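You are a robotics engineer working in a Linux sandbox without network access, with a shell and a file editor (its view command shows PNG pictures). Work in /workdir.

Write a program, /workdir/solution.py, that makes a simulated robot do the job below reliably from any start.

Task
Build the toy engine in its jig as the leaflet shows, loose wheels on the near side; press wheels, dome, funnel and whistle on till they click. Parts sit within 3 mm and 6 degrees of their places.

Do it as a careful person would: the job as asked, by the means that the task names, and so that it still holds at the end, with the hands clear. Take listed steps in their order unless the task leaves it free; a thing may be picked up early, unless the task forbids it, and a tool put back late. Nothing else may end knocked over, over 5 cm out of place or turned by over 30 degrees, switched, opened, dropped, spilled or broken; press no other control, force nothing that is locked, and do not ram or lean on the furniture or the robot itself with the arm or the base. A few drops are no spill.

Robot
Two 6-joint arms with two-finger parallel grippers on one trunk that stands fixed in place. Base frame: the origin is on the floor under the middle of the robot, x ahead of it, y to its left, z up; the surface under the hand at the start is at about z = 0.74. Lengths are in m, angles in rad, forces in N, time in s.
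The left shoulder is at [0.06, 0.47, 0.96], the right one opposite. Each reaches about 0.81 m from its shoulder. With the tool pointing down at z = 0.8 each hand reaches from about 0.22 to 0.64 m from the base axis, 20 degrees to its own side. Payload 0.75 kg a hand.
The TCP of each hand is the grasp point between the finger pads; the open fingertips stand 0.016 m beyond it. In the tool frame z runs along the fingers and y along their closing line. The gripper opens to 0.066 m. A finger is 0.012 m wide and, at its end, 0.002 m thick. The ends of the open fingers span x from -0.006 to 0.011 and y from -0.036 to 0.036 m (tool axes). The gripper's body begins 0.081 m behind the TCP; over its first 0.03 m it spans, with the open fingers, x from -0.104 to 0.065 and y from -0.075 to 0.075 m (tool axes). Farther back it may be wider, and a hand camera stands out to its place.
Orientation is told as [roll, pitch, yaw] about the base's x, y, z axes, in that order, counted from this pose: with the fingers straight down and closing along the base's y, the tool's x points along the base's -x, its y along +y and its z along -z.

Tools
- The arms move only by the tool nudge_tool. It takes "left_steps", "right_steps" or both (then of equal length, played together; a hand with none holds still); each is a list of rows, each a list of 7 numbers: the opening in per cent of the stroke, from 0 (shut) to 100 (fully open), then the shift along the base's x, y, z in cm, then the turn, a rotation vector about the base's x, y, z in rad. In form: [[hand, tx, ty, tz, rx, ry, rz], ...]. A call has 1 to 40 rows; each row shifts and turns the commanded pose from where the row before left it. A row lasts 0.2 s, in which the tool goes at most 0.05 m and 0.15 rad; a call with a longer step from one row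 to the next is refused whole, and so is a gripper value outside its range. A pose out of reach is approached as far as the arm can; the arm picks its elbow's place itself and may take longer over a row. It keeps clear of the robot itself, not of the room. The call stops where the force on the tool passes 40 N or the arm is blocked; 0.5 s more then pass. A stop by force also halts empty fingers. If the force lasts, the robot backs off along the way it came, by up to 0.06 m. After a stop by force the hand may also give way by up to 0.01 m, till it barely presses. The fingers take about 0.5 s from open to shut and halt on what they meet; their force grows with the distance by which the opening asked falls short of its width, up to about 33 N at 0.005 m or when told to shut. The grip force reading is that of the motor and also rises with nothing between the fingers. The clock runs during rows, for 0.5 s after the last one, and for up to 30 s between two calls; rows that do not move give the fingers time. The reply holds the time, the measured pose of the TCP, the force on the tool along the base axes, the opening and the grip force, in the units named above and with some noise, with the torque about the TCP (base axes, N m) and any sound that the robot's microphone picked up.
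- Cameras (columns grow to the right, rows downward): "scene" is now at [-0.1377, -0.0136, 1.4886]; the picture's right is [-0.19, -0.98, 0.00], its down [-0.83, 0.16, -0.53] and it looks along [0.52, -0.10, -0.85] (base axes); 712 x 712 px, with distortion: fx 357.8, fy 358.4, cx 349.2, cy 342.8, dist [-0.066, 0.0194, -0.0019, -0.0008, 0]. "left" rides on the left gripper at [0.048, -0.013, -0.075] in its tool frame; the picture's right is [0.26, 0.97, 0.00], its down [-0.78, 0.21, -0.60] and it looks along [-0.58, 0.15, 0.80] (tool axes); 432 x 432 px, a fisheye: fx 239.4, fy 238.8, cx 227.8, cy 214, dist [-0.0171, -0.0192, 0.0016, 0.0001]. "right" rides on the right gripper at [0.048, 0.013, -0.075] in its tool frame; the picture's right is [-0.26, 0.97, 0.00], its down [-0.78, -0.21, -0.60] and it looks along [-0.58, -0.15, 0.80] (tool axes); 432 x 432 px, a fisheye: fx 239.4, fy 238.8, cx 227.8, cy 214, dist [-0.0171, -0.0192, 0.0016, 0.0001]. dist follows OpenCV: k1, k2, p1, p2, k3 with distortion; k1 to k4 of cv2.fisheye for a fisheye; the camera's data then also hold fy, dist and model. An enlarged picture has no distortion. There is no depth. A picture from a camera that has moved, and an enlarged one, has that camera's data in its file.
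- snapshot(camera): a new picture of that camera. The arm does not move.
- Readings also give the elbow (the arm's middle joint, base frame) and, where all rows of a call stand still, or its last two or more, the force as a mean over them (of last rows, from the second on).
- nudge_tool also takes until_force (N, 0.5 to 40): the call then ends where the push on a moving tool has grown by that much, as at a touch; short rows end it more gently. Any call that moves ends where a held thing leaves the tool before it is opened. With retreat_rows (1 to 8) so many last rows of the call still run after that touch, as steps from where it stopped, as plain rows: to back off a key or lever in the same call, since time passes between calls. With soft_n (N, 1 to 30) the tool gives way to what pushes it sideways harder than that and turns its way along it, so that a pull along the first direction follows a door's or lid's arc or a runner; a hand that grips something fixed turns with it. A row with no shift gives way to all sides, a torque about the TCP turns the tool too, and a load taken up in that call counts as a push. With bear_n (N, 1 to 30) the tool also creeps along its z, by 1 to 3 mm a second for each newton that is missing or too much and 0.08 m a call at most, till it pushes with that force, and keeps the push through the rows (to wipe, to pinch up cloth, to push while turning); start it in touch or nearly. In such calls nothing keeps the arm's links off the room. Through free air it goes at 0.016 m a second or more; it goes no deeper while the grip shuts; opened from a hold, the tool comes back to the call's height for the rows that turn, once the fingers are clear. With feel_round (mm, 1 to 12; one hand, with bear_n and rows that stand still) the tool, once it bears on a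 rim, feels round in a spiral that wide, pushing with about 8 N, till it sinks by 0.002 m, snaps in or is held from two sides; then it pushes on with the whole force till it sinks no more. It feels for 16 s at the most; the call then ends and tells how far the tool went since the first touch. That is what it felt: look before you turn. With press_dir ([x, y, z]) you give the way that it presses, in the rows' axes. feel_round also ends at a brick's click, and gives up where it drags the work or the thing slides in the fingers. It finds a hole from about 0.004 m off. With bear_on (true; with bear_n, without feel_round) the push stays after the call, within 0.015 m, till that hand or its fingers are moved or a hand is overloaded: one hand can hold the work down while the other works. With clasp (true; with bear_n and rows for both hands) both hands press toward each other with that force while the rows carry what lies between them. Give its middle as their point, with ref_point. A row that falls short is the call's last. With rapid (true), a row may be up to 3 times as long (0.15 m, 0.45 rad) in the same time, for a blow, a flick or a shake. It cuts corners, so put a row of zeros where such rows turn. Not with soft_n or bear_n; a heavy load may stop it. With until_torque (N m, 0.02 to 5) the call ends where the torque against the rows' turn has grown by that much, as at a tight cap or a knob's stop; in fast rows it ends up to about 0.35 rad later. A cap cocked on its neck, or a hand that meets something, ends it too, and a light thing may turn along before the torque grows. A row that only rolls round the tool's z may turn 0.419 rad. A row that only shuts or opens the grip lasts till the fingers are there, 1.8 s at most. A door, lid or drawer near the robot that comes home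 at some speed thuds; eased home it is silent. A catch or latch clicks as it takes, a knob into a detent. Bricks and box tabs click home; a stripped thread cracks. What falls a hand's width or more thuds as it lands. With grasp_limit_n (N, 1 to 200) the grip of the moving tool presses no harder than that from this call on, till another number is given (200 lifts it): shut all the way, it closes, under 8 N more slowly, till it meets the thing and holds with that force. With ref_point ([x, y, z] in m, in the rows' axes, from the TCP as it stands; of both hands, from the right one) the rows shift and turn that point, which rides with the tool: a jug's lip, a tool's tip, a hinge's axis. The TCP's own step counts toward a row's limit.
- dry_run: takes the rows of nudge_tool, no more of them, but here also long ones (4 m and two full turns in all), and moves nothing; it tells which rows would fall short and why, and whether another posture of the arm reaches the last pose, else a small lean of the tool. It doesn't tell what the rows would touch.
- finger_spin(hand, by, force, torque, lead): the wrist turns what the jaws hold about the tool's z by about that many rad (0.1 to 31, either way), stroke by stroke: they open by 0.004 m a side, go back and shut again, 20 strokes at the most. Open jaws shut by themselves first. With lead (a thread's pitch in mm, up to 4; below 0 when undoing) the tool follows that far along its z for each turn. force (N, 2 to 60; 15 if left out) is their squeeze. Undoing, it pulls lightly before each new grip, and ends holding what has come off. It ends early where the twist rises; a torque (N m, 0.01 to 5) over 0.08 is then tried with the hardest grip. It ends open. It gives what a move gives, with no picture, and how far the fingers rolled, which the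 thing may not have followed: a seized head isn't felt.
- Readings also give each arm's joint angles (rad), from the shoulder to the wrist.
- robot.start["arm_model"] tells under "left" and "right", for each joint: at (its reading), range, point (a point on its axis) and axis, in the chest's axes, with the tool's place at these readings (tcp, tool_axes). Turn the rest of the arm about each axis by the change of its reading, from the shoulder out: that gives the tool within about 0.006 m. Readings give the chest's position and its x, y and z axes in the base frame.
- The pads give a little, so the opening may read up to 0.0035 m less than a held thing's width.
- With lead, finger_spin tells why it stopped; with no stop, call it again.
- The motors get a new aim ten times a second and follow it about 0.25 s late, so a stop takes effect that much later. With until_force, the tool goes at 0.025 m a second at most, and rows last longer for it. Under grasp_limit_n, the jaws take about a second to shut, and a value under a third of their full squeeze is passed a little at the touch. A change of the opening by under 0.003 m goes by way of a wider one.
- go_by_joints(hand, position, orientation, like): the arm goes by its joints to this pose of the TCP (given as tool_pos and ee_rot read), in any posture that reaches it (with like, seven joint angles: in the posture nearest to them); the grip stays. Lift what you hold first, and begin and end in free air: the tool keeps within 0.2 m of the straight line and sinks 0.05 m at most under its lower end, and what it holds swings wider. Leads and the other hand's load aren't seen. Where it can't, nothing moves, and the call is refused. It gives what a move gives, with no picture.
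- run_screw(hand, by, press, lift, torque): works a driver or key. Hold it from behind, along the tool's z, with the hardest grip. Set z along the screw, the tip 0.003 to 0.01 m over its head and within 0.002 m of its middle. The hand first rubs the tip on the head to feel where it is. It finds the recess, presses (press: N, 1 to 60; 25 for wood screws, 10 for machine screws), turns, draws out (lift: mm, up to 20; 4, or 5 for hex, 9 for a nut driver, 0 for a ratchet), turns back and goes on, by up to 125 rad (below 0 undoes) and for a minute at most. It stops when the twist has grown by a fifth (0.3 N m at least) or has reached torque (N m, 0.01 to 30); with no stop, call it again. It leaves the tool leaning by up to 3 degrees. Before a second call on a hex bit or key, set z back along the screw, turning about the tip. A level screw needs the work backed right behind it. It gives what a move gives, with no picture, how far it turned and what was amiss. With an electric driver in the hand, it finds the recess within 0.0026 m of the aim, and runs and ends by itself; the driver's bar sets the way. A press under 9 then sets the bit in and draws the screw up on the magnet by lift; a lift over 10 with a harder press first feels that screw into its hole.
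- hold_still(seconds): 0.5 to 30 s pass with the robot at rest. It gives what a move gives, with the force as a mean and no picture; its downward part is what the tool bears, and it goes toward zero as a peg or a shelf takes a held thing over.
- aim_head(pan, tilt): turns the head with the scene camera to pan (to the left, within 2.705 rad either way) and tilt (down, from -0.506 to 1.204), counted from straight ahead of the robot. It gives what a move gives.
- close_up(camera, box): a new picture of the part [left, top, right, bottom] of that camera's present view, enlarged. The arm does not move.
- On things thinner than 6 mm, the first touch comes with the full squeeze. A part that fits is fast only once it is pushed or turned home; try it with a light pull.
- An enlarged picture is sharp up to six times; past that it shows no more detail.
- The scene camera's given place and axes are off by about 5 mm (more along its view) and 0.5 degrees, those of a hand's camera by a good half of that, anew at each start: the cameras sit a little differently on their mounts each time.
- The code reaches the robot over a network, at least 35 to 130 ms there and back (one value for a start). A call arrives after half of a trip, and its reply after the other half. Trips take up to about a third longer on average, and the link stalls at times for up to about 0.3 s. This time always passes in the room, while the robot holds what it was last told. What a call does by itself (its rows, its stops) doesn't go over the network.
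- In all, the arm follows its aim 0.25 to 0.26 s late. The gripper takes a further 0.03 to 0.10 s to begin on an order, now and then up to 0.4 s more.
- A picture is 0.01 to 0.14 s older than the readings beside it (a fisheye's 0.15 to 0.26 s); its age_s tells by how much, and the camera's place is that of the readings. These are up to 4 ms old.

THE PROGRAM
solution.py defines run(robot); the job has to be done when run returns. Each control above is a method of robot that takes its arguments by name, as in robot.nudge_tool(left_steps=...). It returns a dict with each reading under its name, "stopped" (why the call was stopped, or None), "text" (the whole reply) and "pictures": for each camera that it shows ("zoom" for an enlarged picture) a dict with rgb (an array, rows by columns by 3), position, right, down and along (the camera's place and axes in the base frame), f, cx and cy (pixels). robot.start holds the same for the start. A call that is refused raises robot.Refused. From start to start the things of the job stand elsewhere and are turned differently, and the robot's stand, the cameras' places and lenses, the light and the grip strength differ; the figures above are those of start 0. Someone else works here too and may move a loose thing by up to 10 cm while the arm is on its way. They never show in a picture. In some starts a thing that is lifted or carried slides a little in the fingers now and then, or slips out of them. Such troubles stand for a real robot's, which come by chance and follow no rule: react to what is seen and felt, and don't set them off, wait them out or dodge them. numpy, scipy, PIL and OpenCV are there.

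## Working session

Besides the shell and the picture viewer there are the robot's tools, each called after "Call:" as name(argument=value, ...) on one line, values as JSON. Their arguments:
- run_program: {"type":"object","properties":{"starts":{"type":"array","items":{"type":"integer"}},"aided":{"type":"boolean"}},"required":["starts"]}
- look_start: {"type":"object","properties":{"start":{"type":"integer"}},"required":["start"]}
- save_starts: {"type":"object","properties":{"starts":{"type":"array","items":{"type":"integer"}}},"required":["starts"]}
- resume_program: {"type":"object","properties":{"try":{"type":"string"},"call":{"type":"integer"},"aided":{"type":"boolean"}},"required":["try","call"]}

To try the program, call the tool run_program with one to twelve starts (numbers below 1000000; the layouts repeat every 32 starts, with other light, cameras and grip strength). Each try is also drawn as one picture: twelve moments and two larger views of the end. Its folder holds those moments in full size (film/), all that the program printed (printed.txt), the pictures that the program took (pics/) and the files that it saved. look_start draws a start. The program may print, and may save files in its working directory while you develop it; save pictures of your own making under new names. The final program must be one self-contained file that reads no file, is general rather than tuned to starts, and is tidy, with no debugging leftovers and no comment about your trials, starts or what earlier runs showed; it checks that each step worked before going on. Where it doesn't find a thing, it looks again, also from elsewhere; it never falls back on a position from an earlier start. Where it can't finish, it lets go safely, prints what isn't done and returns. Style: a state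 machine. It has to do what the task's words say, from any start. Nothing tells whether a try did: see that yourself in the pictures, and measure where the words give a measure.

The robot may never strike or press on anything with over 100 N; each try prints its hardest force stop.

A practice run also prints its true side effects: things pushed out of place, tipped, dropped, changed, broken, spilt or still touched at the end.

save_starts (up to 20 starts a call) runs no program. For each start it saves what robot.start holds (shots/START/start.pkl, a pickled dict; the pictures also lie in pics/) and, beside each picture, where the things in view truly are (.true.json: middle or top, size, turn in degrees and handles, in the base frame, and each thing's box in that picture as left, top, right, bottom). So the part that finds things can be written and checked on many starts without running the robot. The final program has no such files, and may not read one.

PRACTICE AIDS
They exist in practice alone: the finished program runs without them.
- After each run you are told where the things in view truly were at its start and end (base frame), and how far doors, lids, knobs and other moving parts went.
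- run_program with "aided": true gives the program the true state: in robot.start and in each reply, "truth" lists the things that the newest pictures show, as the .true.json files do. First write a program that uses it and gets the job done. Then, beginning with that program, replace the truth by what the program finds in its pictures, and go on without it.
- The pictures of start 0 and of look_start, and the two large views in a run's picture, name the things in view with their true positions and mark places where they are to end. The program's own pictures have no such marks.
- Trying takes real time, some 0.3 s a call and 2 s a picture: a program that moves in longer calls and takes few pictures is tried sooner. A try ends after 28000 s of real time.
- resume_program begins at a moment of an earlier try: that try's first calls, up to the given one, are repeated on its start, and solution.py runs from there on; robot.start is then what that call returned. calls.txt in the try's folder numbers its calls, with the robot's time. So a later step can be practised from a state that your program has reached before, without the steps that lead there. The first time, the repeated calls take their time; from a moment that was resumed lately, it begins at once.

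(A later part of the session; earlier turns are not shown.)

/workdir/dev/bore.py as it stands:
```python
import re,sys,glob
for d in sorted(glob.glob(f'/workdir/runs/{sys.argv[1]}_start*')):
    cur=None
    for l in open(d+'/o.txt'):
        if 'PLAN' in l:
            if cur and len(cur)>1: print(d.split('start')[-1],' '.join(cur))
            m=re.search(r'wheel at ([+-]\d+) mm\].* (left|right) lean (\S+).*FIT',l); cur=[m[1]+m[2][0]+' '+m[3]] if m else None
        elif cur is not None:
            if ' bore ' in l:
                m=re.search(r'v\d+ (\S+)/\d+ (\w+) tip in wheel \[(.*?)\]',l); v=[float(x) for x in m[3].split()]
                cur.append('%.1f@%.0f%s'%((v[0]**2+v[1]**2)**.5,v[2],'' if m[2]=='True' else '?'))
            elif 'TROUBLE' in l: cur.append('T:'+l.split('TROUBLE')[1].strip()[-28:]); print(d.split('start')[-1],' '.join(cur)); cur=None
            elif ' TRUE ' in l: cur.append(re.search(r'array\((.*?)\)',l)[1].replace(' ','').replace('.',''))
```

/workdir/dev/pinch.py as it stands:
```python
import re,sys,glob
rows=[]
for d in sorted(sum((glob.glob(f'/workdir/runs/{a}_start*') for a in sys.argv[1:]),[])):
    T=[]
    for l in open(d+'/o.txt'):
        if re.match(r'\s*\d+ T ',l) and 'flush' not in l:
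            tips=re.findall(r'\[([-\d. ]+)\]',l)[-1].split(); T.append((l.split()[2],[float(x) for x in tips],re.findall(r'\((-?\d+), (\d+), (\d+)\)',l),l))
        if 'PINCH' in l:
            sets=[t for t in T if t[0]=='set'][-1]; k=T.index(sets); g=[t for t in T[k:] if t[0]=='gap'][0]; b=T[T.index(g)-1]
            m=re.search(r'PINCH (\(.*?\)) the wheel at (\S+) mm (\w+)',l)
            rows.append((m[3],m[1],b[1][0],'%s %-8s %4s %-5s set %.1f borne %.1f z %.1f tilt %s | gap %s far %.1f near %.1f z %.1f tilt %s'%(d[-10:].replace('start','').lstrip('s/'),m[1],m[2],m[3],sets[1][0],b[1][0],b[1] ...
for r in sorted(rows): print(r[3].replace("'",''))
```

```bash
cd /workdir; ls runs/053_start1 | grep -v -E '^(v|s)[0-9]' | head -20; cat dev/sum.sh dev/log.sh dev/ed.py dev/mk.py dev/mont.py dev/x2.py dev/x3.py; du -sh runs; df -h . | tail -1
```

```text
calls.txt
film
film.png
o.txt
pics
printed.txt
solution.py
world.pkl
#!/bin/bash
for d in /workdir/runs/$1_start*; do echo "== $(basename $d): $(grep -c 'INSPECT' $d/o.txt) fits; $(grep 'END' $d/o.txt | sed 's/  */ /g')"; grep -E 'TROUBLE|Traceback|Error|engine is built' $d/o.txt | sed 's/  */ /g' | cut -c1-200 | head -${2:-8}; done
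#!/bin/bash
# log.sh run [from-pattern] : compact log
grep -v '^      f' /workdir/runs/$1/o.txt | awk -v pat="${2:-PLAN}" '$0~pat{p=1} p' | sed 's/  */ /g; s/\[ /[/g' | cut -c1-${3:-170}
def sub(path,old,new,count=1):
    p='/workdir/src/'+[f for f in __import__('os').listdir('/workdir/src') if f.startswith(path)][0] if '/' not in path else path
    s=open(p).read()
    assert s.count(old)>=1,('missing',path,old[:60])
    assert count!=1 or s.count(old)==1,('ambiguous',path,old[:60])
    open(p,'w').write(s.replace(old,new))
def method(path,name,new,indent=4):
    """replaces (or with new='' removes) a def"""
    import re,os
    p='/workdir/src/'+[f for f in os.listdir('/workdir/src') if f.startswith(path)][0]
    s=open(p).read(); pad=' '*indent
    m=list(re.finditer(r'^%sdef %s\(.*\n(?:(?:%s .*)?\n)*'%(pad,name,pad),s,flags=re.M)); assert len(m)==1,(name,len(m)); m=m[0]
    tail='\n'*(len(m.group())-len(m.group().rstrip('\n')))
    open(p,'w').write(s[:m.start()]+(new.strip('\n')+tail if new else '')+s[m.end():])
"""mk.py [halt] [keep] [stop=N] [resume=run/call] [x=file]"""
import sys,glob
a=dict((x.split('=',1)+[''])[:2] for x in sys.argv[1:])
s=''.join(open(f).read() for f in sorted(glob.glob('/workdir/src/*.py')))
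if 'clean' not in a:
    s+='\nKEEP=%r\n'%('keep' in a)+open('/workdir/dev/dbg.py').read()
    if 'halt' in a: s+='HALT[0]=%s\n'%(a['halt'] or 1)
    if 'trace' in a: s+='TRACE[0]=True\n'
    if 'stop' in a: s+=f'STOP[0]=lambda job,name: name=="choose" and job.world.next_step is not None and STEPS.index(job.world.next_step)>={a["stop"]} and ({a["stop"]}<6 or not job.world.unsecured())\n'
    if 'resume' in a: r,c=a['resume'].split('/'); s+=f'RESUME[0]="/workdir/runs/{r}/s{int(c):04d}.pkl"\n'
    for x in a.get('x','').split(',') if 'x' in a else (): s+=open('/workdir/dev/'+x).read()
open('/workdir/solution.py','w').write(s.rstrip('\n')+'\n'); compile(s,'solution.py','exec'); print(len(s.splitlines()),'lines')
import sys,glob
from PIL import Image, ImageDraw
def mont(files,cols,size,out='/workdir/tmp/m.png'):
    rows=(len(files)+cols-1)//cols
    W=Image.new('RGB',(cols*size,rows*size))
    for i,f in enumerate(files):
        im=Image.open(f).convert('RGB'); s=size/max(im.size); im=im.resize((int(im.size[0]*s),int(im.size[1]*s)),Image.LANCZOS)
        ImageDraw.Draw(im).text((3,3),f.split('/')[-1][:-4],fill=(255,0,255))
        W.paste(im,((i%cols)*size,(i//cols)*size))
    W.save(out)
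if __name__=='__main__':
    cols,size,d=int(sys.argv[1]),int(sys.argv[2]),sys.argv[3]
    fs=[]
    for a in sys.argv[4:]:
        if a.isdigit(): fs+=sorted(glob.glob(f'{d}/pics/{int(a):03d}_*.png'))
        else: fs+=sorted(glob.glob(f'{d}/{a}'))
    mont(fs,cols,size)
W=[None]
def TW():
    j=_J[0]; p=apply(j.world.jig,(0,W[0].step.y,.033)); out=[]
    for name,dx in (('axle',0),('loose',-.028)):
        t=[x for x in j.link.readings['truth'] if name in x['name'] and norm(np.array(x['centre'])-p-(dx,0,0))<.025]
        out+=[(round((x['centre'][0]-p[0])*1e3),round(x['centre'][2]*1e3),x['tilt']) for x in t]
    return out
def tips(a):
    J=inv(_J[0].world.jig)@a.tool; t=[apply(J,(PAD_MIDDLE,s*a.gap/2,FINGERTIP)) for s in (1,-1)]; t.sort(key=lambda v:-v[0]); return mm(np.r_[t[0][::2],t[1][::2]])
_p=Hands.pinch
def pinch(s,w,*a):
    W[0]=w
    try: _p(s,w,*a); P('PINCH',a,w.step,w.home,TW())
    finally: W[0]=None
Hands.pinch=pinch
wrapm(Arm,'bear',lambda s,r,a,k: W[0] and P('T',a[0].round(),tips(s),TW()))
wrapm(Arm,'set_gap',lambda s,r,a,k: W[0] and P('T gap',mm(s.gap),tips(s),TW()))
wrapm(Arm,'settle',lambda s,r,a,k: W[0] and P('T set',tips(s),TW()))
def TT(s,thing):
    t=[x for x in s.link.readings['truth'] if thing.kind.name.split()[-1] in x['name'] and ('loose' in x['name'])==(thing.kind is WHEEL) and ('roof' in x['name'])==(thing.kind is ROOF)]
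    p=apply(s.world.jig@thing.step.place,thing.kind.middle); t.sort(key=lambda x:norm(np.array(x['centre'])-p))
    return [(mm(np.array(x['centre'])-p).round(),x['tilt'],x.get('yaw')) for x in t[:1]]
wrapm(Hands,'inspect',lambda s,r,a,k,pre=lambda s,t: P('TRUE',t.step,TT(s,t)): 0)
_pf=Hands.push_flush
def push_flush(s,a):
    W[0]=a
    try: P('T before flush',TW()); _pf(s,a); P('T after flush',TW())
    finally: W[0]=None
Hands.push_flush=push_flush
def AXS():
    j=_J[0]; out=[]
    for y in SLOTS:
        p=apply(j.world.jig,(0,y*MM,.033)); t=[x for x in j.link.readings['truth'] if 'axle' in x['name'] and norm(np.array(x['centre'])-p)<.028 and x['tilt']>60]
        out+=['%d/%d/%d'%(round(x['centre'][0]*1e3)%100,round(x['centre'][2]*1e3)-773,x['tilt']) for x in t[:1]] or ['-']
    return ' '.join(out)
_ax=['']; _lc2=Link.call
def _call2(self,control,**a):
    r=_lc2(self,control,**a); j=_J[0]
    if j and j.world.jig is not None and j.world.next_step in STEPS[:7] and 'truth' in j.link.readings:
        s=AXS()
        if s!=_ax[0]: _ax[0]=s; P('AX #%d'%_calls[0],s,[f.name for f in traceback.extract_stack() if f.name in vars(Hands) or f.name in('advance','settle','glide','set_gap','bear')][-3:])
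    return r
Link.call=_call2
_ra=Hands.rest_axle
def rest_axle(s,level):
    arm=s.load.arm; c=_calls[0]; _ra(s,level)
    P('RELEASE',arm.hand[0],_calls[0]-c,mm(apply(arm.tool,PADS)-apply(level,PADS)),'lag',mm(apply(arm.calibration.tool(arm.hand,arm.goal),PADS)-apply(arm.tool,PADS)),AXS())
Hands.rest_axle=rest_axle
4.8G	runs
/dev/vda        252G  6.3G   75G   8% /
```

```bash
cd /workdir; cat src/a_math.py src/b_shape.py
```

```text
"""Builds the wooden toy engine in its jig, in the order of the leaflet.

The head camera finds the jig and the parts. Every grasp and every fitting is then steered by the
camera on the hand, which matches the outlines of the jig, the parts and its own fingers.
Lengths are in metres unless a table says millimetres; poses are 4 x 4 matrices.
"""
import contextlib
import functools
import itertools
from collections import Counter

import cv2
import numpy as np
from scipy.spatial import ConvexHull, cKDTree
from scipy.spatial.distance import cdist

MM = 1e-3
DEG = np.pi / 180
X, Y, Z = np.eye(3)
HANDS = ("left", "right")


# ----------------------------------------------------------------------------- poses

def unit(v):
    v = np.asarray(v, float)
    return v / np.maximum(np.linalg.norm(v, axis=-1, keepdims=True), 1e-12)


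def rot(vector):
    return cv2.Rodrigues(np.asarray(vector, float))[0]


def rotvec(matrix):
    sine = 0.5 * np.array([matrix[2, 1] - matrix[1, 2], matrix[0, 2] - matrix[2, 0], matrix[1, 0] - matrix[0, 1]])
    angle = np.arctan2(np.linalg.norm(sine), 0.5 * (np.trace(matrix) - 1))
    if angle > 3.1:
        return cv2.Rodrigues(np.ascontiguousarray(matrix))[0].ravel()
    return unit(sine) * angle


def turn_between(a, b):
    """The shortest rotation vector that takes direction a to direction b."""
    axis = np.cross(a, b)
    return unit(axis) * np.arctan2(np.linalg.norm(axis), np.dot(a, b))


def pose(position=(0, 0, 0), rotation=None):
    out = np.eye(4)
    out[:3, 3] = position
    if rotation is not None:
        out[:3, :3] = rotation
    return out


def inv(p):
    return pose(-p[:3, :3].T @ p[:3, 3], p[:3, :3].T)


def apply(p, points):
    return np.asarray(points) @ p[:3, :3].T + p[:3, 3]


def shifted(p, shift):
    return pose(p[:3, 3] + shift, p[:3, :3])


def motion(step, pivot):
    """The rigid motion that turns by step[3:] about the pivot and then shifts by step[:3]."""
    turn = rot(step[3:])
    return pose(pivot - turn @ pivot + step[:3], turn)


def difference(a, b):
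    """The shift and rotation vector that lead from pose b to pose a."""
    return np.r_[a[:3, 3] - b[:3, 3], rotvec(a[:3, :3] @ b[:3, :3].T)]


def stepped(p, step):
    return motion(step, p[:3, 3]) @ p


def norm(v):
    return float(np.linalg.norm(v))


def first(options):
    return next(filter(None, options), None)


# ----------------------------------------------------------------------------- shapes

SMOOTH, RIDGE, VALLEY = range(3)


class Shape:
    """Edges for matching with a picture, and convex solids for hiding and for collisions.

    The building methods take millimetres."""

    def __init__(self):
        self.ends, self.normals, self.kinds = np.zeros((0, 2, 3)), np.zeros((0, 2, 3)), np.zeros(0, int)
        self.solids, self.corners, self.clouds = [], [], []

    def mesh(self, vertices, faces):
        vertices = np.asarray(vertices, float) * MM
        sides, rows = {}, []
        for face in faces:
            loop = vertices[face]
            normal = np.cross(loop - loop[0], np.roll(loop, -1, 0) - loop[0]).sum(0)
            if norm(normal) > 1e-12:
                for a, b in zip(face, face[1:] + face[:1]):
                    sides[a, b] = unit(normal)
        for (a, b), left in sides.items():
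            right = sides.get((b, a))
            if a < b and right is not None and left @ right < 0.9999:
                convex = np.cross(left, right) @ (vertices[b] - vertices[a]) > 0
                if left @ right < 0.9:
                    rows.append((a, b, left, right, RIDGE if convex else VALLEY))
                elif convex:
                    rows.append((a, b, left, right, SMOOTH))
        self.ends = np.r_[self.ends, [vertices[[r[0], r[1]]] for r in rows]]
        self.normals = np.r_[self.normals, [r[2:4] for r in rows]]
        self.kinds = np.r_[self.kinds, [r[4] for r in rows]]
        return self

    def solid(self, points):
        points = np.asarray(points, float).reshape(-1, 3) * MM
        hull = ConvexHull(points)
        self.solids.append(np.unique(hull.equations.round(6), axis=0))
        self.corners.append(points[hull.vertices])
        spacing = max(4 * MM, np.ptp(points, axis=0).max() / 25)
        cloud = np.concatenate([points[hull.vertices]] + [np.linspace(a, b, int(norm(b - a) / spacing) + 2) for face in points[hull.simplices]
                                                          for a, b in itertools.combinations(face, 2)])
        self.clouds.append(np.r_[cloud[np.unique((cloud / spacing).round(), axis=0, return_index=True)[1]], points[hull.vertices]])
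        return self

    def box(self, x, y, z):
        return self.solid(list(itertools.product(x, y, z)))

    def keep_edges(self, kept):
        self.ends, self.normals, self.kinds = self.ends[kept], self.normals[kept], self.kinds[kept]

    def loft(self, rings, solid=True):
        """Joins rings of points, each counter-clockwise as seen from the last one."""
        n = len(rings[0])
        faces = [list(range(n))[::-1], [(len(rings) - 1) * n + i for i in range(n)]]
        for k, i in itertools.product(range(len(rings) - 1), range(n)):
            faces.append([k * n + i, k * n + (i + 1) % n, (k + 1) * n + (i + 1) % n, (k + 1) * n + i])
        self.mesh(np.concatenate(rings), faces)
        return self.solid(rings) if solid else self

    def slab(self, x, y, z, corner=0.0, bevel=0.0):
        """A box over the given ranges, with cut upright corners and bevelled top and bottom edges."""
        def ring(height, inset):
            (x0, x1), (y0, y1) = (x[0] + inset, x[1] - inset), (y[0] + inset, y[1] - inset)
            c = corner - 0.586 * inset
            if corner == 0:
                return np.array([(x0, y0, height), (x1, y0, height), (x1, y1, height), (x0, y1, height)])
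            return np.array([(a, b, height) for a, b in ((x0 + c, y0), (x1 - c, y0), (x1, y0 + c), (x1, y1 - c),
                                                         (x1 - c, y1), (x0 + c, y1), (x0, y1 - c), (x0, y0 + c))])
        levels = [(z[0], bevel), (z[0] + bevel, 0), (z[1] - bevel, 0), (z[1], bevel)] if bevel else zip(z, (0, 0))
        return self.loft([ring(*level) for level in levels])

    def prism(self, outline, x, solid=True):
        """An outline in (y, z), counter-clockwise, drawn out over a range of x."""
        return self.loft([np.array([(end, a, b) for a, b in outline]) for end in x], solid)

    def lathe(self, profile, at=(0, 0), pieces=None):
        """A profile of (radius, z) from the bottom up; pieces are the index ranges of its convex parts."""
        self.loft([circle(radius, height, at, 36) for radius, height in profile], solid=False)
        for first, last in pieces or [(0, len(profile) - 1)]:
            self.solid([circle(radius, height, at, 16) for radius, height in profile[first:last + 1]])
        return self

    def mark(self, loop, normal):
        """A closed line on a flat face: the rim of a hole or of a painted spot."""
        loop = np.asarray(loop, float) * MM
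        self.ends = np.r_[self.ends, np.stack([loop, np.roll(loop, -1, 0)], 1)]
        self.normals = np.r_[self.normals, np.tile(normal, (len(loop), 2, 1))]
        self.kinds = np.r_[self.kinds, [RIDGE] * len(loop)]
        return self

    def holes(self, radius, places, bottom, top):
        for at in places:
            self.mark(circle(radius, top, at), Z).mark(circle(radius, bottom, at), -Z)
        return self


def circle(radius, height, at=(0, 0), count=24):
    angles = np.arange(count) * 2 * np.pi / count
    return np.c_[at[0] + radius * np.cos(angles), at[1] + radius * np.sin(angles), np.full(count, height)]


class Body:
    """A shape at a pose. What shows within the margin about it is not relied on."""

    def __init__(self, shape, place, colour=None, margin=0.0):
        self.shape, self.pose, self.colour, self.margin = shape, place, colour, margin

    def hides(self, eye, points, skin=0.25 * MM):
        """Which of the points the body hides from the eye."""
        back = inv(self.pose)
        eye, points = apply(back, eye), apply(back, points)
        rays = points - eye
        directions, hidden = unit(rays), np.zeros(len(points), bool)
        for planes, corners in zip(self.shape.solids, self.shape.corners):
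            centre = corners.mean(0)
            miss = np.linalg.norm(np.cross(directions, centre - eye), axis=1)
            near = np.flatnonzero(~hidden & (miss < np.linalg.norm(corners - centre, axis=1).max()))
            if len(near):
                height = planes[:, :3] @ eye + planes[:, 3] + skin
                slope = rays[near] @ planes[:, :3].T
                crossing = -height / np.where(np.abs(slope) < 1e-12, 1e-12, slope)
                enter = np.where(slope < 0, crossing, 0).max(1)
                leave = np.where(slope >= 0, crossing, 1).min(1)
                hidden[near] = np.maximum(enter, 0) < np.minimum(leave, 1)
        return hidden


class Cluster:
    """The solids of some bodies with points on their edges, for measuring distances."""

    def __init__(self, bodies):
        self.planes = [planes @ inv(body.pose) for body in bodies for planes in body.shape.solids]
        self.clouds = [apply(body.pose, cloud) for body in bodies for cloud in body.shape.clouds]
        self.corners = np.concatenate([apply(body.pose, corners) for body in bodies for corners in body.shape.corners])
        self.centres = np.array([(cloud.min(0) + cloud.max(0)) / 2 for cloud in self.clouds])
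        self.radii = np.array([np.linalg.norm(cloud - centre, axis=1).max() for cloud, centre in zip(self.clouds, self.centres)])

    def outside(self, solid, points):
        """How far each point lies outside one of the solids, at the least."""
        return (self.planes[solid][:, :3] @ points.T + self.planes[solid][:, 3:]).max(0)

    def distances(self, points):
        return np.min([self.outside(solid, points) for solid in range(len(self.planes))], axis=0)

    def clearance(self, other, place, limit):
        """The distance, up to the limit, to another cluster that is put at a pose."""
        centres, back = apply(place, other.centres), inv(place)
        gaps = cdist(self.centres, centres) - self.radii[:, None] - other.radii
        for mine in np.flatnonzero(gaps.min(1) < limit):
            near = np.flatnonzero((gaps[mine] < limit) & (self.outside(mine, centres) - other.radii < limit))
            if len(near):
                own = apply(back, self.clouds[mine])
                limit = min([limit, self.outside(mine, apply(place, np.concatenate([other.clouds[k] for k in near]))).min()]
                            + [other.outside(k, own).min() for k in near])
        return limit
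```

```bash
cd /workdir; dev/sum.sh 053 12; python3 dev/pinch.py 053 | cut -c1-220 | head -60
```

```text
== 053_start1: 8 fits; 1333 END calls 921 views 187 real 1262 cpu 138
 605 TROUBLE the wheel at +0 mm does not show in its place
 758 TROUBLE the axle is not in the fingers as it was
 774 TROUBLE nudge_tool was refused: row 1 steps farther than a row can; nothing moved
1228 TROUBLE the wheel at +0 mm does not show in its place
1316 TROUBLE the axle is not in the fingers as it was
1333 TROUBLE nudge_tool was refused: row 1 steps farther than a row can; nothing moved
== 053_start10: 8 fits; 1622 END calls 1280 views 223 real 1393 cpu 100
1324 TROUBLE the keeper is not in the fingers as it was
1383 TROUBLE the keeper is not in the fingers as it was
1441 TROUBLE the keeper is not in the fingers as it was
1501 TROUBLE the keeper is not in the fingers as it was
1561 TROUBLE the keeper is not in the fingers as it was
1622 TROUBLE the keeper is not in the fingers as it was
== 053_start12: 19 fits; 2600 END calls 1991 views 279 real 2443 cpu 173
 887 TROUBLE the wheel at +0 mm does not go home
1741 TROUBLE the keeper at -52 mm does not go in
== 053_start14: 6 fits; 1875 END calls 1138 views 257 real 1837 cpu 404
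 827 TROUBLE the wheel at +52 mm does not go home
 915 TROUBLE the wheel is not where it was
1686 TROUBLE the axle is not where it was
1711 TROUBLE the axle is not where it was
1805 TROUBLE the axle is not where it was
1875 TROUBLE there is no way to fit the axle at +52 mm
== 053_start2: 10 fits; 1271 END calls 1005 views 179 real 1122 cpu 94
 403 TROUBLE the wheel is not where it was
 939 TROUBLE the keeper has slid too far in the fingers
1217 TROUBLE the buffer beam at -110 mm does not go in
1238 TROUBLE the buffer beam does not lie as it was set down
1254 TROUBLE the buffer beam is not where it was
1271 TROUBLE the buffer beam is not where it was
== 053_start3: 19 fits; 1987 END calls 1658 views 235 real 1940 cpu 108
1494 TROUBLE something holds the right hand up
== 053_start5: 20 fits; 1881 END calls 1537 views 248 real 1914 cpu 113
 562 TROUBLE the wheel at -52 mm does not line up with its axle
1017 TROUBLE the keeper at +52 mm does not show in its place
== 053_start6: 19 fits; 1988 END calls 1555 views 244 real 1949 cpu 120
 249 TROUBLE the buffer beam is not where it was
 308 TROUBLE the buffer beam does not lie as it was set down
 697 TROUBLE something holds the right hand up
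1002 TROUBLE the wheel at -52 mm does not go home
== 053_start8: 0 fits; 1124 END calls 470 views 146 real 1247 cpu 408
 364 TROUBLE there is no way to fit the axle at +52 mm
 524 TROUBLE there is no way to fit the axle at +52 mm
 675 TROUBLE there is no way to fit the axle at +52 mm
 824 TROUBLE there is no way to fit the axle at +52 mm
 974 TROUBLE there is no way to fit the axle at +52 mm
1124 TROUBLE there is no way to fit the axle at +52 mm
== 053_start9: 8 fits; 1646 END calls 1216 views 215 real 1370 cpu 103
1018 TROUBLE the keeper has slid too far in the fingers
1082 TROUBLE the keeper has slid too far in the fingers
1144 TROUBLE the keeper has slid too far in the fingers
1363 TROUBLE the keeper is not in the fingers as it was
1589 TROUBLE the keeper is not in the fingers as it was
1646 TROUBLE the keeper is not in the fingers as it was
53_12 (12, 9)   +52 False set 23.9 borne 17.1 z 50.0 tilt 90 | gap 61.0 far 16.8 near -40.0 z 28.1 tilt [91, 91]
53_12 (12, 9)    +0 False set 22.3 borne 18.3 z 49.2 tilt 90 | gap 60.5 far 18.2 near -39.2 z 30.6 tilt [90, 90]
053_6 (12, 9)   -52 False set 21.4 borne 18.4 z 49.2 tilt 92 | gap 60.9 far 18.3 near -39.1 z 29.1 tilt [92, 93]
053_9 (12, 9)   -52 False set 22.6 borne 20.8 z 54.4 tilt 90 | gap 61.3 far 20.7 near -37.1 z 34.6 tilt [90, 91]
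53_12 (12, 9)   -52 False set 24.3 borne 20.9 z 54.8 tilt 88 | gap 61.9 far 21.7 near -36.4 z 29.7 tilt [90, 90]
053_9 (12, 9)   +52 False set 22.5 borne 21.0 z 54.0 tilt 90 | gap 61.3 far 20.4 near -37.2 z 33.1 tilt [90, 90]
53_10 (12, 9)    +0 False set 22.0 borne 21.6 z 54.1 tilt 89 | gap 61.8 far 21.3 near -36.9 z 33.3 tilt [90, 90]
53_10 (12, 9)   +52 False set 22.7 borne 22.3 z 53.6 tilt 88 | gap 61.0 far 20.8 near -36.2 z 31.8 tilt [89, 89]
053_5 (12, 9)   +52 False set 23.0 borne 22.6 z 53.9 tilt 89 | gap 62.0 far 22.0 near -36.1 z 32.6 tilt [90, 90]
053_6 (12, 9)   +52 False set 23.2 borne 22.6 z 54.0 tilt 88 | gap 61.5 far 21.0 near -36.5 z 33.0 tilt [90, 90]
53_14 (12, 9)   +52 False set 21.6 borne 26.3 z 52.8 tilt 83 | gap 64.7 far 26.0 near -34.1 z 28.8 tilt [83, 89]
053_3 (12, 9)   +52 False set 24.2 borne 27.8 z 51.4 tilt 81 | gap 64.7 far 28.3 near -32.9 z 30.9 tilt [81, 90]
53_14 (18, 14)  +52 False set 20.8 borne 18.2 z 52.5 tilt 90 | gap 61.0 far 18.1 near -39.3 z 31.9 tilt [90, 98]
053_6 (18, 14)  -52 False set 23.3 borne 21.1 z 53.7 tilt 89 | gap 61.6 far 20.8 near -37.1 z 32.8 tilt [89, 90]
53_12 (18, 14)   +0 False set 24.3 borne 28.1 z 53.7 tilt 82 | gap 65.0 far 29.2 near -31.5 z 30.1 tilt [82, 90]
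053_5 (12, 9)    +0 True  set 21.2 borne 21.5 z 54.4 tilt 88 | gap 62.2 far 21.8 near -36.5 z 32.6 tilt [88, 88]
053_2 (12, 9)   +52 True  set 22.5 borne 22.2 z 54.6 tilt 90 | gap 61.3 far 21.8 near -35.7 z 33.5 tilt [90, 90]
053_9 (12, 9)    +0 True  set 21.7 borne 22.2 z 54.1 tilt 90 | gap 61.4 far 21.9 near -35.8 z 33.1 tilt [90, 90]
53_14 (12, 9)    +0 True  set 23.4 borne 23.4 z 54.0 tilt 89 | gap 62.5 far 22.9 near -35.9 z 32.9 tilt [90, 90]
053_3 (12, 9)   -52 True  set 22.8 borne 23.7 z 54.4 tilt 88 | gap 61.8 far 22.7 near -35.6 z 33.9 tilt [90, 90]
53_14 (12, 9)   -52 True  set 23.8 borne 23.7 z 53.6 tilt 88 | gap 62.0 far 22.9 near -35.3 z 32.4 tilt [90, 90]
053_2 (12, 9)   -52 True  set 24.3 borne 24.7 z 54.1 tilt 87 | gap 62.8 far 24.6 near -34.5 z 32.7 tilt [87, 87]
053_2 (12, 9)    +0 True  set 23.6 borne 25.5 z 54.1 tilt 87 | gap 64.0 far 24.7 near -35.0 z 31.2 tilt [88, 88]
053_3 (12, 9)    +0 True  set 24.2 borne 25.6 z 53.7 tilt 86 | gap 61.9 far 23.8 near -34.7 z 33.5 tilt [89, 89]
53_10 (12, 9)   -52 True  set 24.0 borne 25.7 z 53.8 tilt 87 | gap 64.5 far 25.4 near -34.9 z 30.9 tilt [88, 88]
053_5 (12, 9)   -52 True  set 23.3 borne 26.5 z 54.4 tilt 85 | gap 64.8 far 26.2 near -34.0 z 30.6 tilt [86, 86]
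053_5 (18, 14)  +52 True  set 23.2 borne 21.8 z 54.1 tilt 90 | gap 61.6 far 21.7 near -36.1 z 32.9 tilt [90, 90]
53_12 (18, 14)  -52 True  set 21.5 borne 22.8 z 54.4 tilt 86 | gap 61.7 far 23.0 near -34.4 z 32.0 tilt [86, 86]
053_9 (18, 14)  -52 True  set 24.0 borne 23.3 z 53.9 tilt 90 | gap 62.5 far 23.2 near -35.7 z 33.0 tilt [90, 90]
053_6 (18, 14)  +52 True  set 23.1 borne 23.8 z 53.7 tilt 88 | gap 62.5 far 23.2 near -35.2 z 32.4 tilt [89, 89]
53_10 (18, 14)  +52 True  set 24.2 borne 24.2 z 53.4 tilt 88 | gap 61.9 far 22.4 near -35.6 z 32.0 tilt [90, 90]
53_10 (18, 14)   +0 True  set 23.5 borne 24.3 z 53.6 tilt 88 | gap 62.7 far 23.7 near -35.3 z 32.6 tilt [90, 90]
053_9 (18, 14)  +52 True  set 24.2 borne 25.3 z 53.6 tilt 89 | gap 64.4 far 24.5 near -35.3 z 29.9 tilt [89, 89]
053_6 (18, 14)   +0 True  set 22.5 borne 26.0 z 54.2 tilt 85 | gap 63.1 far 25.7 near -33.8 z 32.9 tilt [86, 86]
53_12 (18, 14)  +52 True  set 25.0 borne 26.4 z 53.8 tilt 88 | gap 63.7 far 25.5 near -34.0 z 31.1 tilt [89, 89]
053_3 (18, 14)  +52 True  set 28.3 borne 30.2 z 51.9 tilt 85 | gap 63.8 far 28.4 near -31.5 z 30.6 tilt [85, 89]
53_12 (22, 16)   +0 True  set 22.9 borne 24.7 z 53.8 tilt 86 | gap 62.2 far 24.5 near -34.0 z 32.6 tilt [88, 88]
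053_6 (22, 16)  -52 True  set 23.4 borne 26.6 z 53.1 tilt 84 | gap 63.9 far 25.7 near -33.9 z 30.5 tilt [86, 86]
```

View /workdir/runs/053_start3/film.png

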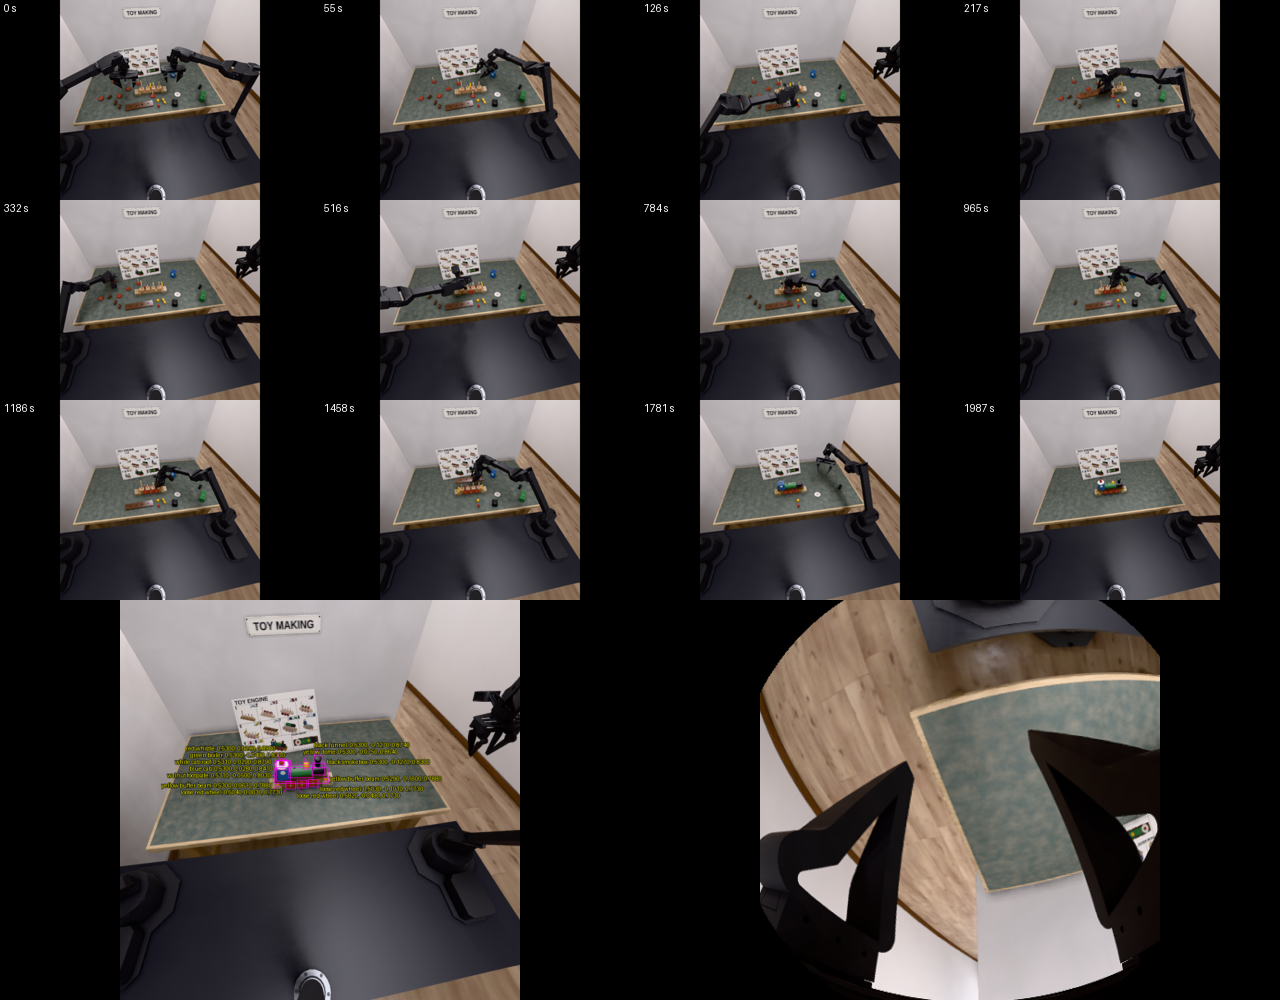

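```bash
cd /workdir; grep -H 'SLID' runs/05[0-3]_*/o.txt | sed 's/  */ /g; s/runs.//; s/.o.txt//' | cut -c1-140 | head -50; python3 dev/bore.py 053 | cut -c1-200 | head -45; ls runs/053_start1/pics | head -8
```

```text
050_start0: 222 held v27 0.34 0.99 0.99 n 183 True SLID [ -0.1 2.1 1.5 -37. -54. 81.8] gap 57.9
050_start0:1256 held v134 0.75 0.79 0.91 n 52 True SLID [ 3.4 1.7 -0.6 -48.5 168. -35.8] gap 38.7
050_start10:1440 held v187 0.57 0.65 0.65 n 34 True SLID [ -1. 0.5 -0.8 -10. -51.9 -3.7] gap 38.7
050_start15: 223 held v26 0.31 0.67 0.81 n 125 True SLID [ 4.2 2. 6.2 99. 71.8 -161.4] gap 52.0
050_start15: 335 held v38 0.44 0.70 0.71 n 272 True SLID [ 2.3 0.4 3.7 -0.3 60.7 -1.2] gap 6.8
050_start15:1820 held v203 0.44 0.46 0.97 n 151 True SLID [-2.3 -0. 13. -2.7 -1.2 -2.1] gap 51.3
050_start37: 319 held v42 0.59 0.78 0.78 n 287 True SLID [ 1.9 0.6 1.5 -5.4 39.8 -1.9] gap 6.5
050_start43: 224 held v30 0.57 0.69 0.73 n 155 True SLID [ 3.3 0.7 1.6 19. 65.6 -22.3] gap 6.7
053_start1: 771 held v110 0.24 0.24 0.84 n 436 True SLID [ 23.1 0.8 -34.5 -11.3 674.4 11.1] gap 6.5
053_start1:1330 held v187 0.24 0.25 0.86 n 424 True SLID [ 22.9 0.5 -32.3 -9.9 651.4 8.6] gap 6.3
053_start10:1228 held v148 0.59 0.60 0.68 n 30 True SLID [ -1. 0.5 0.1 -17.6 -82. -1.4] gap 39.0
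053_start12:1309 held v159 0.69 0.86 0.81 n 54 True SLID [ 0.9 0.8 -0.4 -69.9 33.8 -25.8] gap 14.5
053_start12:1629 held v192 0.78 0.76 0.95 n 48 True SLID [ -1.9 -0.9 0.1 21.7 -124.8 5.8] gap 38.8
053_start12:1799 held v210 0.69 0.86 0.88 n 49 True SLID [ 0.5 -0.4 4.7 4.8 171.6 9.4] gap 38.9
053_start12:1802 held v211 0.56 0.64 0.67 n 50 True SLID [ -0.7 -0.2 -2.5 -0.9 -126.6 4.7] gap 38.9
053_start12:2381 held v258 0.19 0.97 0.97 n 93 True SLID [ 6.2 -0.5 6.2 -15.8 32. -14.9] gap 53.7
053_start3: 220 held v27 0.57 0.98 0.98 n 125 True SLID [ 2. 0.1 3.1 -3.4 72.9 4.3] gap 56.9
053_start3:1069 held v150 0.76 0.92 0.92 n 52 True SLID [ -1.5 -0. 0.3 6. -127.2 -4.5] gap 38.9
053_start3:1480 held v181 0.45 0.95 0.95 n 157 True SLID [ 2.2 -0. -2.5 4.6 179.3 7.7] gap 57.5
053_start3:1744 held v211 0.53 0.89 0.89 n 132 True SLID [-4.6 -0.1 2.8 -2.6 -8.2 1.6] gap 51.7
053_start6:1109 held v165 0.73 0.90 0.70 n 48 True SLID [ 0.7 0.6 0.1 -47.3 16.6 -21.9] gap 14.3
053_start6:1190 held v172 0.75 0.83 0.94 n 46 True SLID [ 2.4 0.3 1.8 -44.1 125.4 -36.7] gap 14.6
053_start6:1290 held v178 0.75 0.92 0.90 n 41 True SLID [ -1. -0.4 4.1 24.7 -85.4 10.4] gap 14.1
053_start6:1791 held v223 0.57 0.96 0.96 n 83 True SLID [ 3.7 0. 4. 5.8 10.6 0.6] gap 53.9
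053_start8: 291 held v32 0.44 0.44 1.00 n 153 True SLID [ 3.3 0.2 -3.6 0. 282.5 0.2] gap 57.1
1 +0l 36>54 1.0@-9 0.4@-5 0.9@-2 0.9@-2 1.3@-3 2.4@-2 2.3@-3 0.8@-3 3.9@3? 0.8@6 1.5@9 [-4,-4,-12] T:m does not show in its place
1 +0l 36>54 0.1@-8? 2.3@-5? 0.6@-3? 0.5@2? 1.0@4? 0.4@7? [-31,-5,-21] T:m does not show in its place
10 +0l 36>59 0.8@-10 1.4@-6 0.5@-3 0.3@2? 0.8@3? 0.4@6? 0.1@9 [-2,-6,0]
10 +52l 36>55 0.4@-10 1.3@-7 0.6@-3 0.2@2? 0.8@5? 0.6@7? 0.3@9 [-2,-7,-1]
10 -52r 36>54 1.4@-10 0.9@-6 1.0@-3 0.9@-1 1.8@-2 0.4@-2 0.7@2? 0.7@4? 0.4@6? 0.1@9 [-0,-6,-1]
12 +0l 36>54 0.7@-9 0.1@-6 0.5@-3 0.7@2? 0.7@5? 0.1@7 [-12,4,0]
12 +52l 36>55 0.1@-10 0.6@-7 1.2@-3 1.1@-2 1.1@-3 1.5@-2 0.7@-2 1.1@2? 1.6@5? 0.4@7? 0.2@9 [-12,6,-1]
12 -52l 36>54 0.4@-10 1.3@-6 1.5@-2 2.2@-4 2.5@-2 1.5@-2 0.9@-3 1.4@4? 1.3@5? 0.3@8 [-11,4,-1] T:el at +0 mm does not go home
14 +0l 36>59 1.2@-9 0.4@-6 0.8@-2 0.6@-2 1.6@2? 0.4@4? 0.6@6? 0.1@9 [-11,8,-1]
14 +52l 24>67 0.1@-9 0.2@-6 0.6@-3 0.6@2? 0.4@3? 0.2@7? 0.2@10 [-11,8,-1]
14 -52r 30>60 0.6@-10 0.9@-7 0.8@-3 1.3@-2 1.2@-2 0.9@-3 0.6@3 0.6@6 0.5@8 [-10,8,0] T:l at +52 mm does not go home
14 +52r 27>54 T:he wheel is not where it was
2 +0l 36>55 T:he wheel is not where it was
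2 +0l 36>55 0.5@-10 0.6@-7 0.6@-3 0.5@2? 1.0@5? 0.5@8? [-1,-1,0]
2 +52l 36>54 0.3@-10 0.7@-7 0.2@-3 0.6@2? 0.5@4? 0.4@7 [-4,-2,-1]
2 -52l 36>55 0.3@-10 0.3@-6 0.3@-3 0.5@3? 0.2@5? 0.2@8 [-2,-2,0]
3 +0l 36>55 0.4@-10 2.2@-7 1.2@-5 0.2@-3 1.6@2? 0.2@4? 0.6@7? 0.1@9 [-7,-8,0]
3 +52l 36>55 1.8@-8 1.0@-5 0.4@-4 0.2@-2 0.6@3? 0.5@5? 0.4@7? 0.4@10 [-6,-8,0]
3 -52r 36>55 1.6@-8 2.2@-6 0.7@-2? 0.4@2? 0.5@4? 0.7@6? 0.4@9 [-4,-8,0]
5 +0l 36>54 0.4@-9 1.6@-5 0.3@-2 2.3@1? 0.5@4? 0.2@4 0.3@7? 0.1@7 [4,-11,0]
5 +52l 36>54 0.7@-10 1.2@-6 1.2@-2 1.7@-3 0.5@-2 1.9@2? 0.4@4 0.3@7? 0.2@7 [4,-12,-1]
5 -52l 36>55 1.2@-8? 0.9@-6? 1.1@-2? 0.8@-2? 1.0@-2? 1.0@-2? 0.6@-2? 1.6@-3? 1.9@-3? 2.1@-2? T:es not line up with its axle
5 -52l 36>55 0.6@-10 0.1@-6 0.3@-2 0.7@2? 1.0@4? 0.4@7 [5,-12,-1]
6 +0l 36>54 0.4@-10 0.5@-7 1.1@-4 0.8@-2 1.4@1? 0.7@4? 1.2@6? 0.2@9 [-3,4,-1]
6 +52l 36>55 0.4@-9 0.6@-6 0.9@-2 0.2@-2 0.9@2? 0.8@4? 0.5@6? 0.2@9 [-3,4,0]
6 -52l 36>54 0.6@-10 0.6@-7 1.4@-2 0.5@-4 0.3@2? 0.9@4? 0.4@6? 0.1@9 [-5,5,0] T:hing holds the right hand up
9 +0r 36>55 1.0@-9 0.4@-6 1.1@-2 0.6@-2 0.4@3? 0.2@4? 0.3@8 [-1,9,-1]
9 +52l 36>55 0.8@-9 0.2@-6 1.3@-3 0.7@-2 0.9@3? 0.4@5? 0.1@8 [-0,9,-1]
9 -52r 36>54 0.3@-10 0.7@-7 0.1@-3 0.4@3? 0.4@4? 0.4@7? [0,9,0]
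000_left.json
000_left.png
000_right.json
000_right.png
000_scene.json
000_scene.png
004_scene.json
004_scene.png
```

```bash
cd /workdir; dev/log.sh 053_start1 'does not show in its place' 190 | head -75; cat dev/st.py
```

```text
 605 TROUBLE the wheel at +0 mm does not show in its place
 605 RECOVER call 391 real 650
 605 SURVEY call 391 real 650
 615 locate wheel v90 0.20/76 False [0. 0. 0. 0. 0. 0.]
 615 axle v90 0.87/184 True tip [-33.4 51.8 36.6] tilt 4.5
 615 axle v90 0.84/184 True tip [-34.3 -52.3 35.2] tilt 2.9
 615 review: unsecured ['the axle at +0 mm', 'the axle at +52 mm', 'the axle at -52 mm']
 615 survey missing ['wheel'] fallen []
 635 search v97 []
 641 search v98 []
 655 search v99 []
 660 search v100 []
 678 search v101 [('wheel', array([504., -20., 746.]))]
 678 PLAN s424 [the axle at -52 mm] axle at [599. -1.] left lean 36>55 w 8.0 cost 4.6+2.0 FIT 1s
 678 PICK call 424 real 722
 689 locate axle v102 0.98/58 True [-0.2 -0.9 0.3 0. 0. 0. ]
 692 locate axle v103 0.89/47 True [0.6 0.1 0. 0. 0. 0. ]
 694 settle n 1 [-0.3 0.4 0. 2.7 2.8 2.2]
 695 settle n 1 [-0.6 -0.4 -0.7 4. 4.8 3. ]
 697 gap 0.0 -> 6.6
 698 FIT call 437 real 735
 709 engine v104 0.82/211 [-0.7 -0. 0.5]
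 709 held v105 0.82 0.85 0.85 n 865 True [0. 0.2 -0.1 1. 8.7 -0.4] gap 6.5
 712 engine v106 0.79/230 [-0.7 0.2 0.6]
 712 held v107 0.82 0.86 0.86 n 807 True [0.2 0.2 -0.3 0.9 14.8 -0.4] gap 6.5
 714 adv True n 1 end 49.5 miss [0.6 -1.3 -46.3 -6.2 7.3 -2.4] lag [-1.4 1.1 -3.3]
 716 settle n 3 [-0.9 1.4 -0.2 5.5 5.6 1. ]
 722 AX #457 29/1/86 - 29/1/87 ['fit', 'lower', 'advance']
 722 adv True n 7 end 42.0 miss [-0.3 -0.1 -41.8 -2.8 5.4 -6.4] lag [-0.4 -0.4 1.4]
 723 AX #459 29/1/86 - 30/2/84 ['fit', 'lower', 'advance']
 724 AX #460 29/1/86 - 31/3/82 ['fit', 'lower', 'advance']
 725 AX #461 29/1/86 - 31/3/81 ['fit', 'lower', 'advance']
 726 AX #462 30/2/85 - 32/3/82 ['fit', 'lower', 'advance']
 727 AX #463 30/2/85 - 32/2/82 ['fit', 'lower', 'advance']
 728 AX #464 30/2/85 - 33/2/83 ['fit', 'lower', 'advance']
 728 adv True n 6 end 13.5 miss [-1.4 0. -13.4 -2.2 6.4 -0.9] lag [1.4 -0. 3.8]
 730 AX #466 30/2/85 - 32/1/86 ['fit', 'lower', 'settle']
 730 settle n 2 [-0.1 0.3 1.9 -4.5 -6.6 -0.9]
 731 AX #467 30/2/85 - 32/1/88 ['fit', 'lower', 'advance']
 731 AX #468 30/2/84 - 33/0/90 ['fit', 'lower', 'advance']
 733 AX #470 30/2/84 - 34/0/90 ['fit', 'lower', 'advance']
 734 AX #471 31/3/82 - 34/0/90 ['fit', 'lower', 'advance']
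 734 adv False n 5 end 6.0 miss [-1.8 2.8 -7.3 10.2 6.6 -2. ] lag [1.9 -2.6 8.1]
 735 AX #472 31/3/82 - 35/0/90 ['fit', 'lower', 'advance']
 736 AX #473 31/3/82 - 35/0/91 ['fit', 'lower', 'advance']
 736 adv False n 2 end 3.0 miss [-2.4 3.3 -7.3 15. 16.2 -2.1] lag [2.8 -3.8 16.1]
 737 AX #474 31/3/81 - 35/1/92 ['fit', 'lower', 'bear']
 738 AX #475 31/3/81 - 36/1/92 ['fit', 'lower', 'advance']
 739 adv False n 3 end 3.0 miss [-2.6 3.5 -7.7 14. 28.3 2.7] lag [1.7 -1.9 8.8]
 741 AX #478 31/3/81 - 37/0/90 ['fit', 'lower', 'bear']
 741 AX #479 31/3/81 - 37/1/92 ['fit', 'lower', 'advance']
 742 AX #480 31/3/81 - 37/1/93 ['fit', 'lower', 'advance']
 744 adv False n 4 end 3.0 miss [-2.6 4.6 -6.3 21.5 39.2 5.2] lag [2. -3.4 10. ]
 745 AX #483 31/3/81 - 38/0/88 ['fit', 'lower', 'bear']
 746 AX #484 31/3/81 - 38/1/87 ['fit', 'fit', 'bear']
 747 AX #485 31/3/81 - 39/1/83 ['fit', 'fit', 'advance']
 748 AX #486 - - 40/3/73 ['fit', 'fit', 'advance']
 750 AX #487 - - - ['fit', 'fit', 'advance']
 756 adv True n 9 end 0.0 miss [1.5 0.6 -2.1 -0.7 1.6 -0.8] lag [-2.1 -0.1 -3.1]
 758 engine v108 0.78/232 [-0.5 -0.3 0.6]
 758 held v109 0.11 0.11 0.14 n 657 False [0.2 0.2 -0.3 0.9 14.8 -0.4] gap 6.5
 758 TROUBLE the axle is not in the fingers as it was
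 758 RECOVER call 497 real 793
 771 held v110 0.24 0.24 0.84 n 436 True SLID [23.1 0.8 -34.5 -11.3 674.4 11.1] gap 6.5
 774 #504 nudge_tool left hand out of reach, approached as far as the arm can: row 5 (row 5: the arm can't take that pose from this posture; short by 0.016 m and 0.07 rad)
 774 TROUBLE nudge_tool was refused: row 1 steps farther than a row can; nothing moved
 774 RECOVER call 506 real 806
 775 #507 nudge_tool left hand out of reach, approached as far as the arm can: row 1 (row 1: the arm can't take that pose from this posture; short by 0.003 m and 0.017 rad)
 783 held v111 0.86 n 435 True [0.1 -0.3 -0. 2. -1. -5.6] gap 6.5
 789 adv False n 5 end -1.5 miss [-1.4 1.2 0.4 0.2 7.6 2.7] lag [1.3 -0.9 2.4]
 792 gap 30.0 -> 30.4
 794 locate axle v112 0.95/106 True [1.8 -1. -7.8 -220.5 -282.3 67.8]
 794 SURVEY call 523 real 820
 802 axle v114 0.34/182 False tip [-34. -0. 33.] tilt 0.0
 802 axle v114 0.53/182 False tip [-33.4 51.8 36.6] tilt 4.5
"""loads a saved job state offline: exec this, then job=state('045_start4',391)"""
exec(open('/workdir/dev/lib.py').read())
def mm(v): return np.round(np.asarray(v)*1e3,1)
def state(run,call):
    refs={('kind',k.name):k for k in {s.kind for s in STEPS}}; refs.update({('step',i):s for i,s in enumerate(STEPS)})
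    f=min(glob.glob(f'/workdir/runs/{run}/s0*.pkl')+glob.glob(f'/workdir/runs/{run}/s1*.pkl'),key=lambda f:abs(int(f[-8:-4])-call))
    u=type('U',(pickle.Unpickler,),dict(persistent_load=lambda s,k: None if k=='robot' else globals()[k[1]] if k[0]=='class' else refs[tuple(k)]))(open(f,'rb'))
    return u.load()[0]
```

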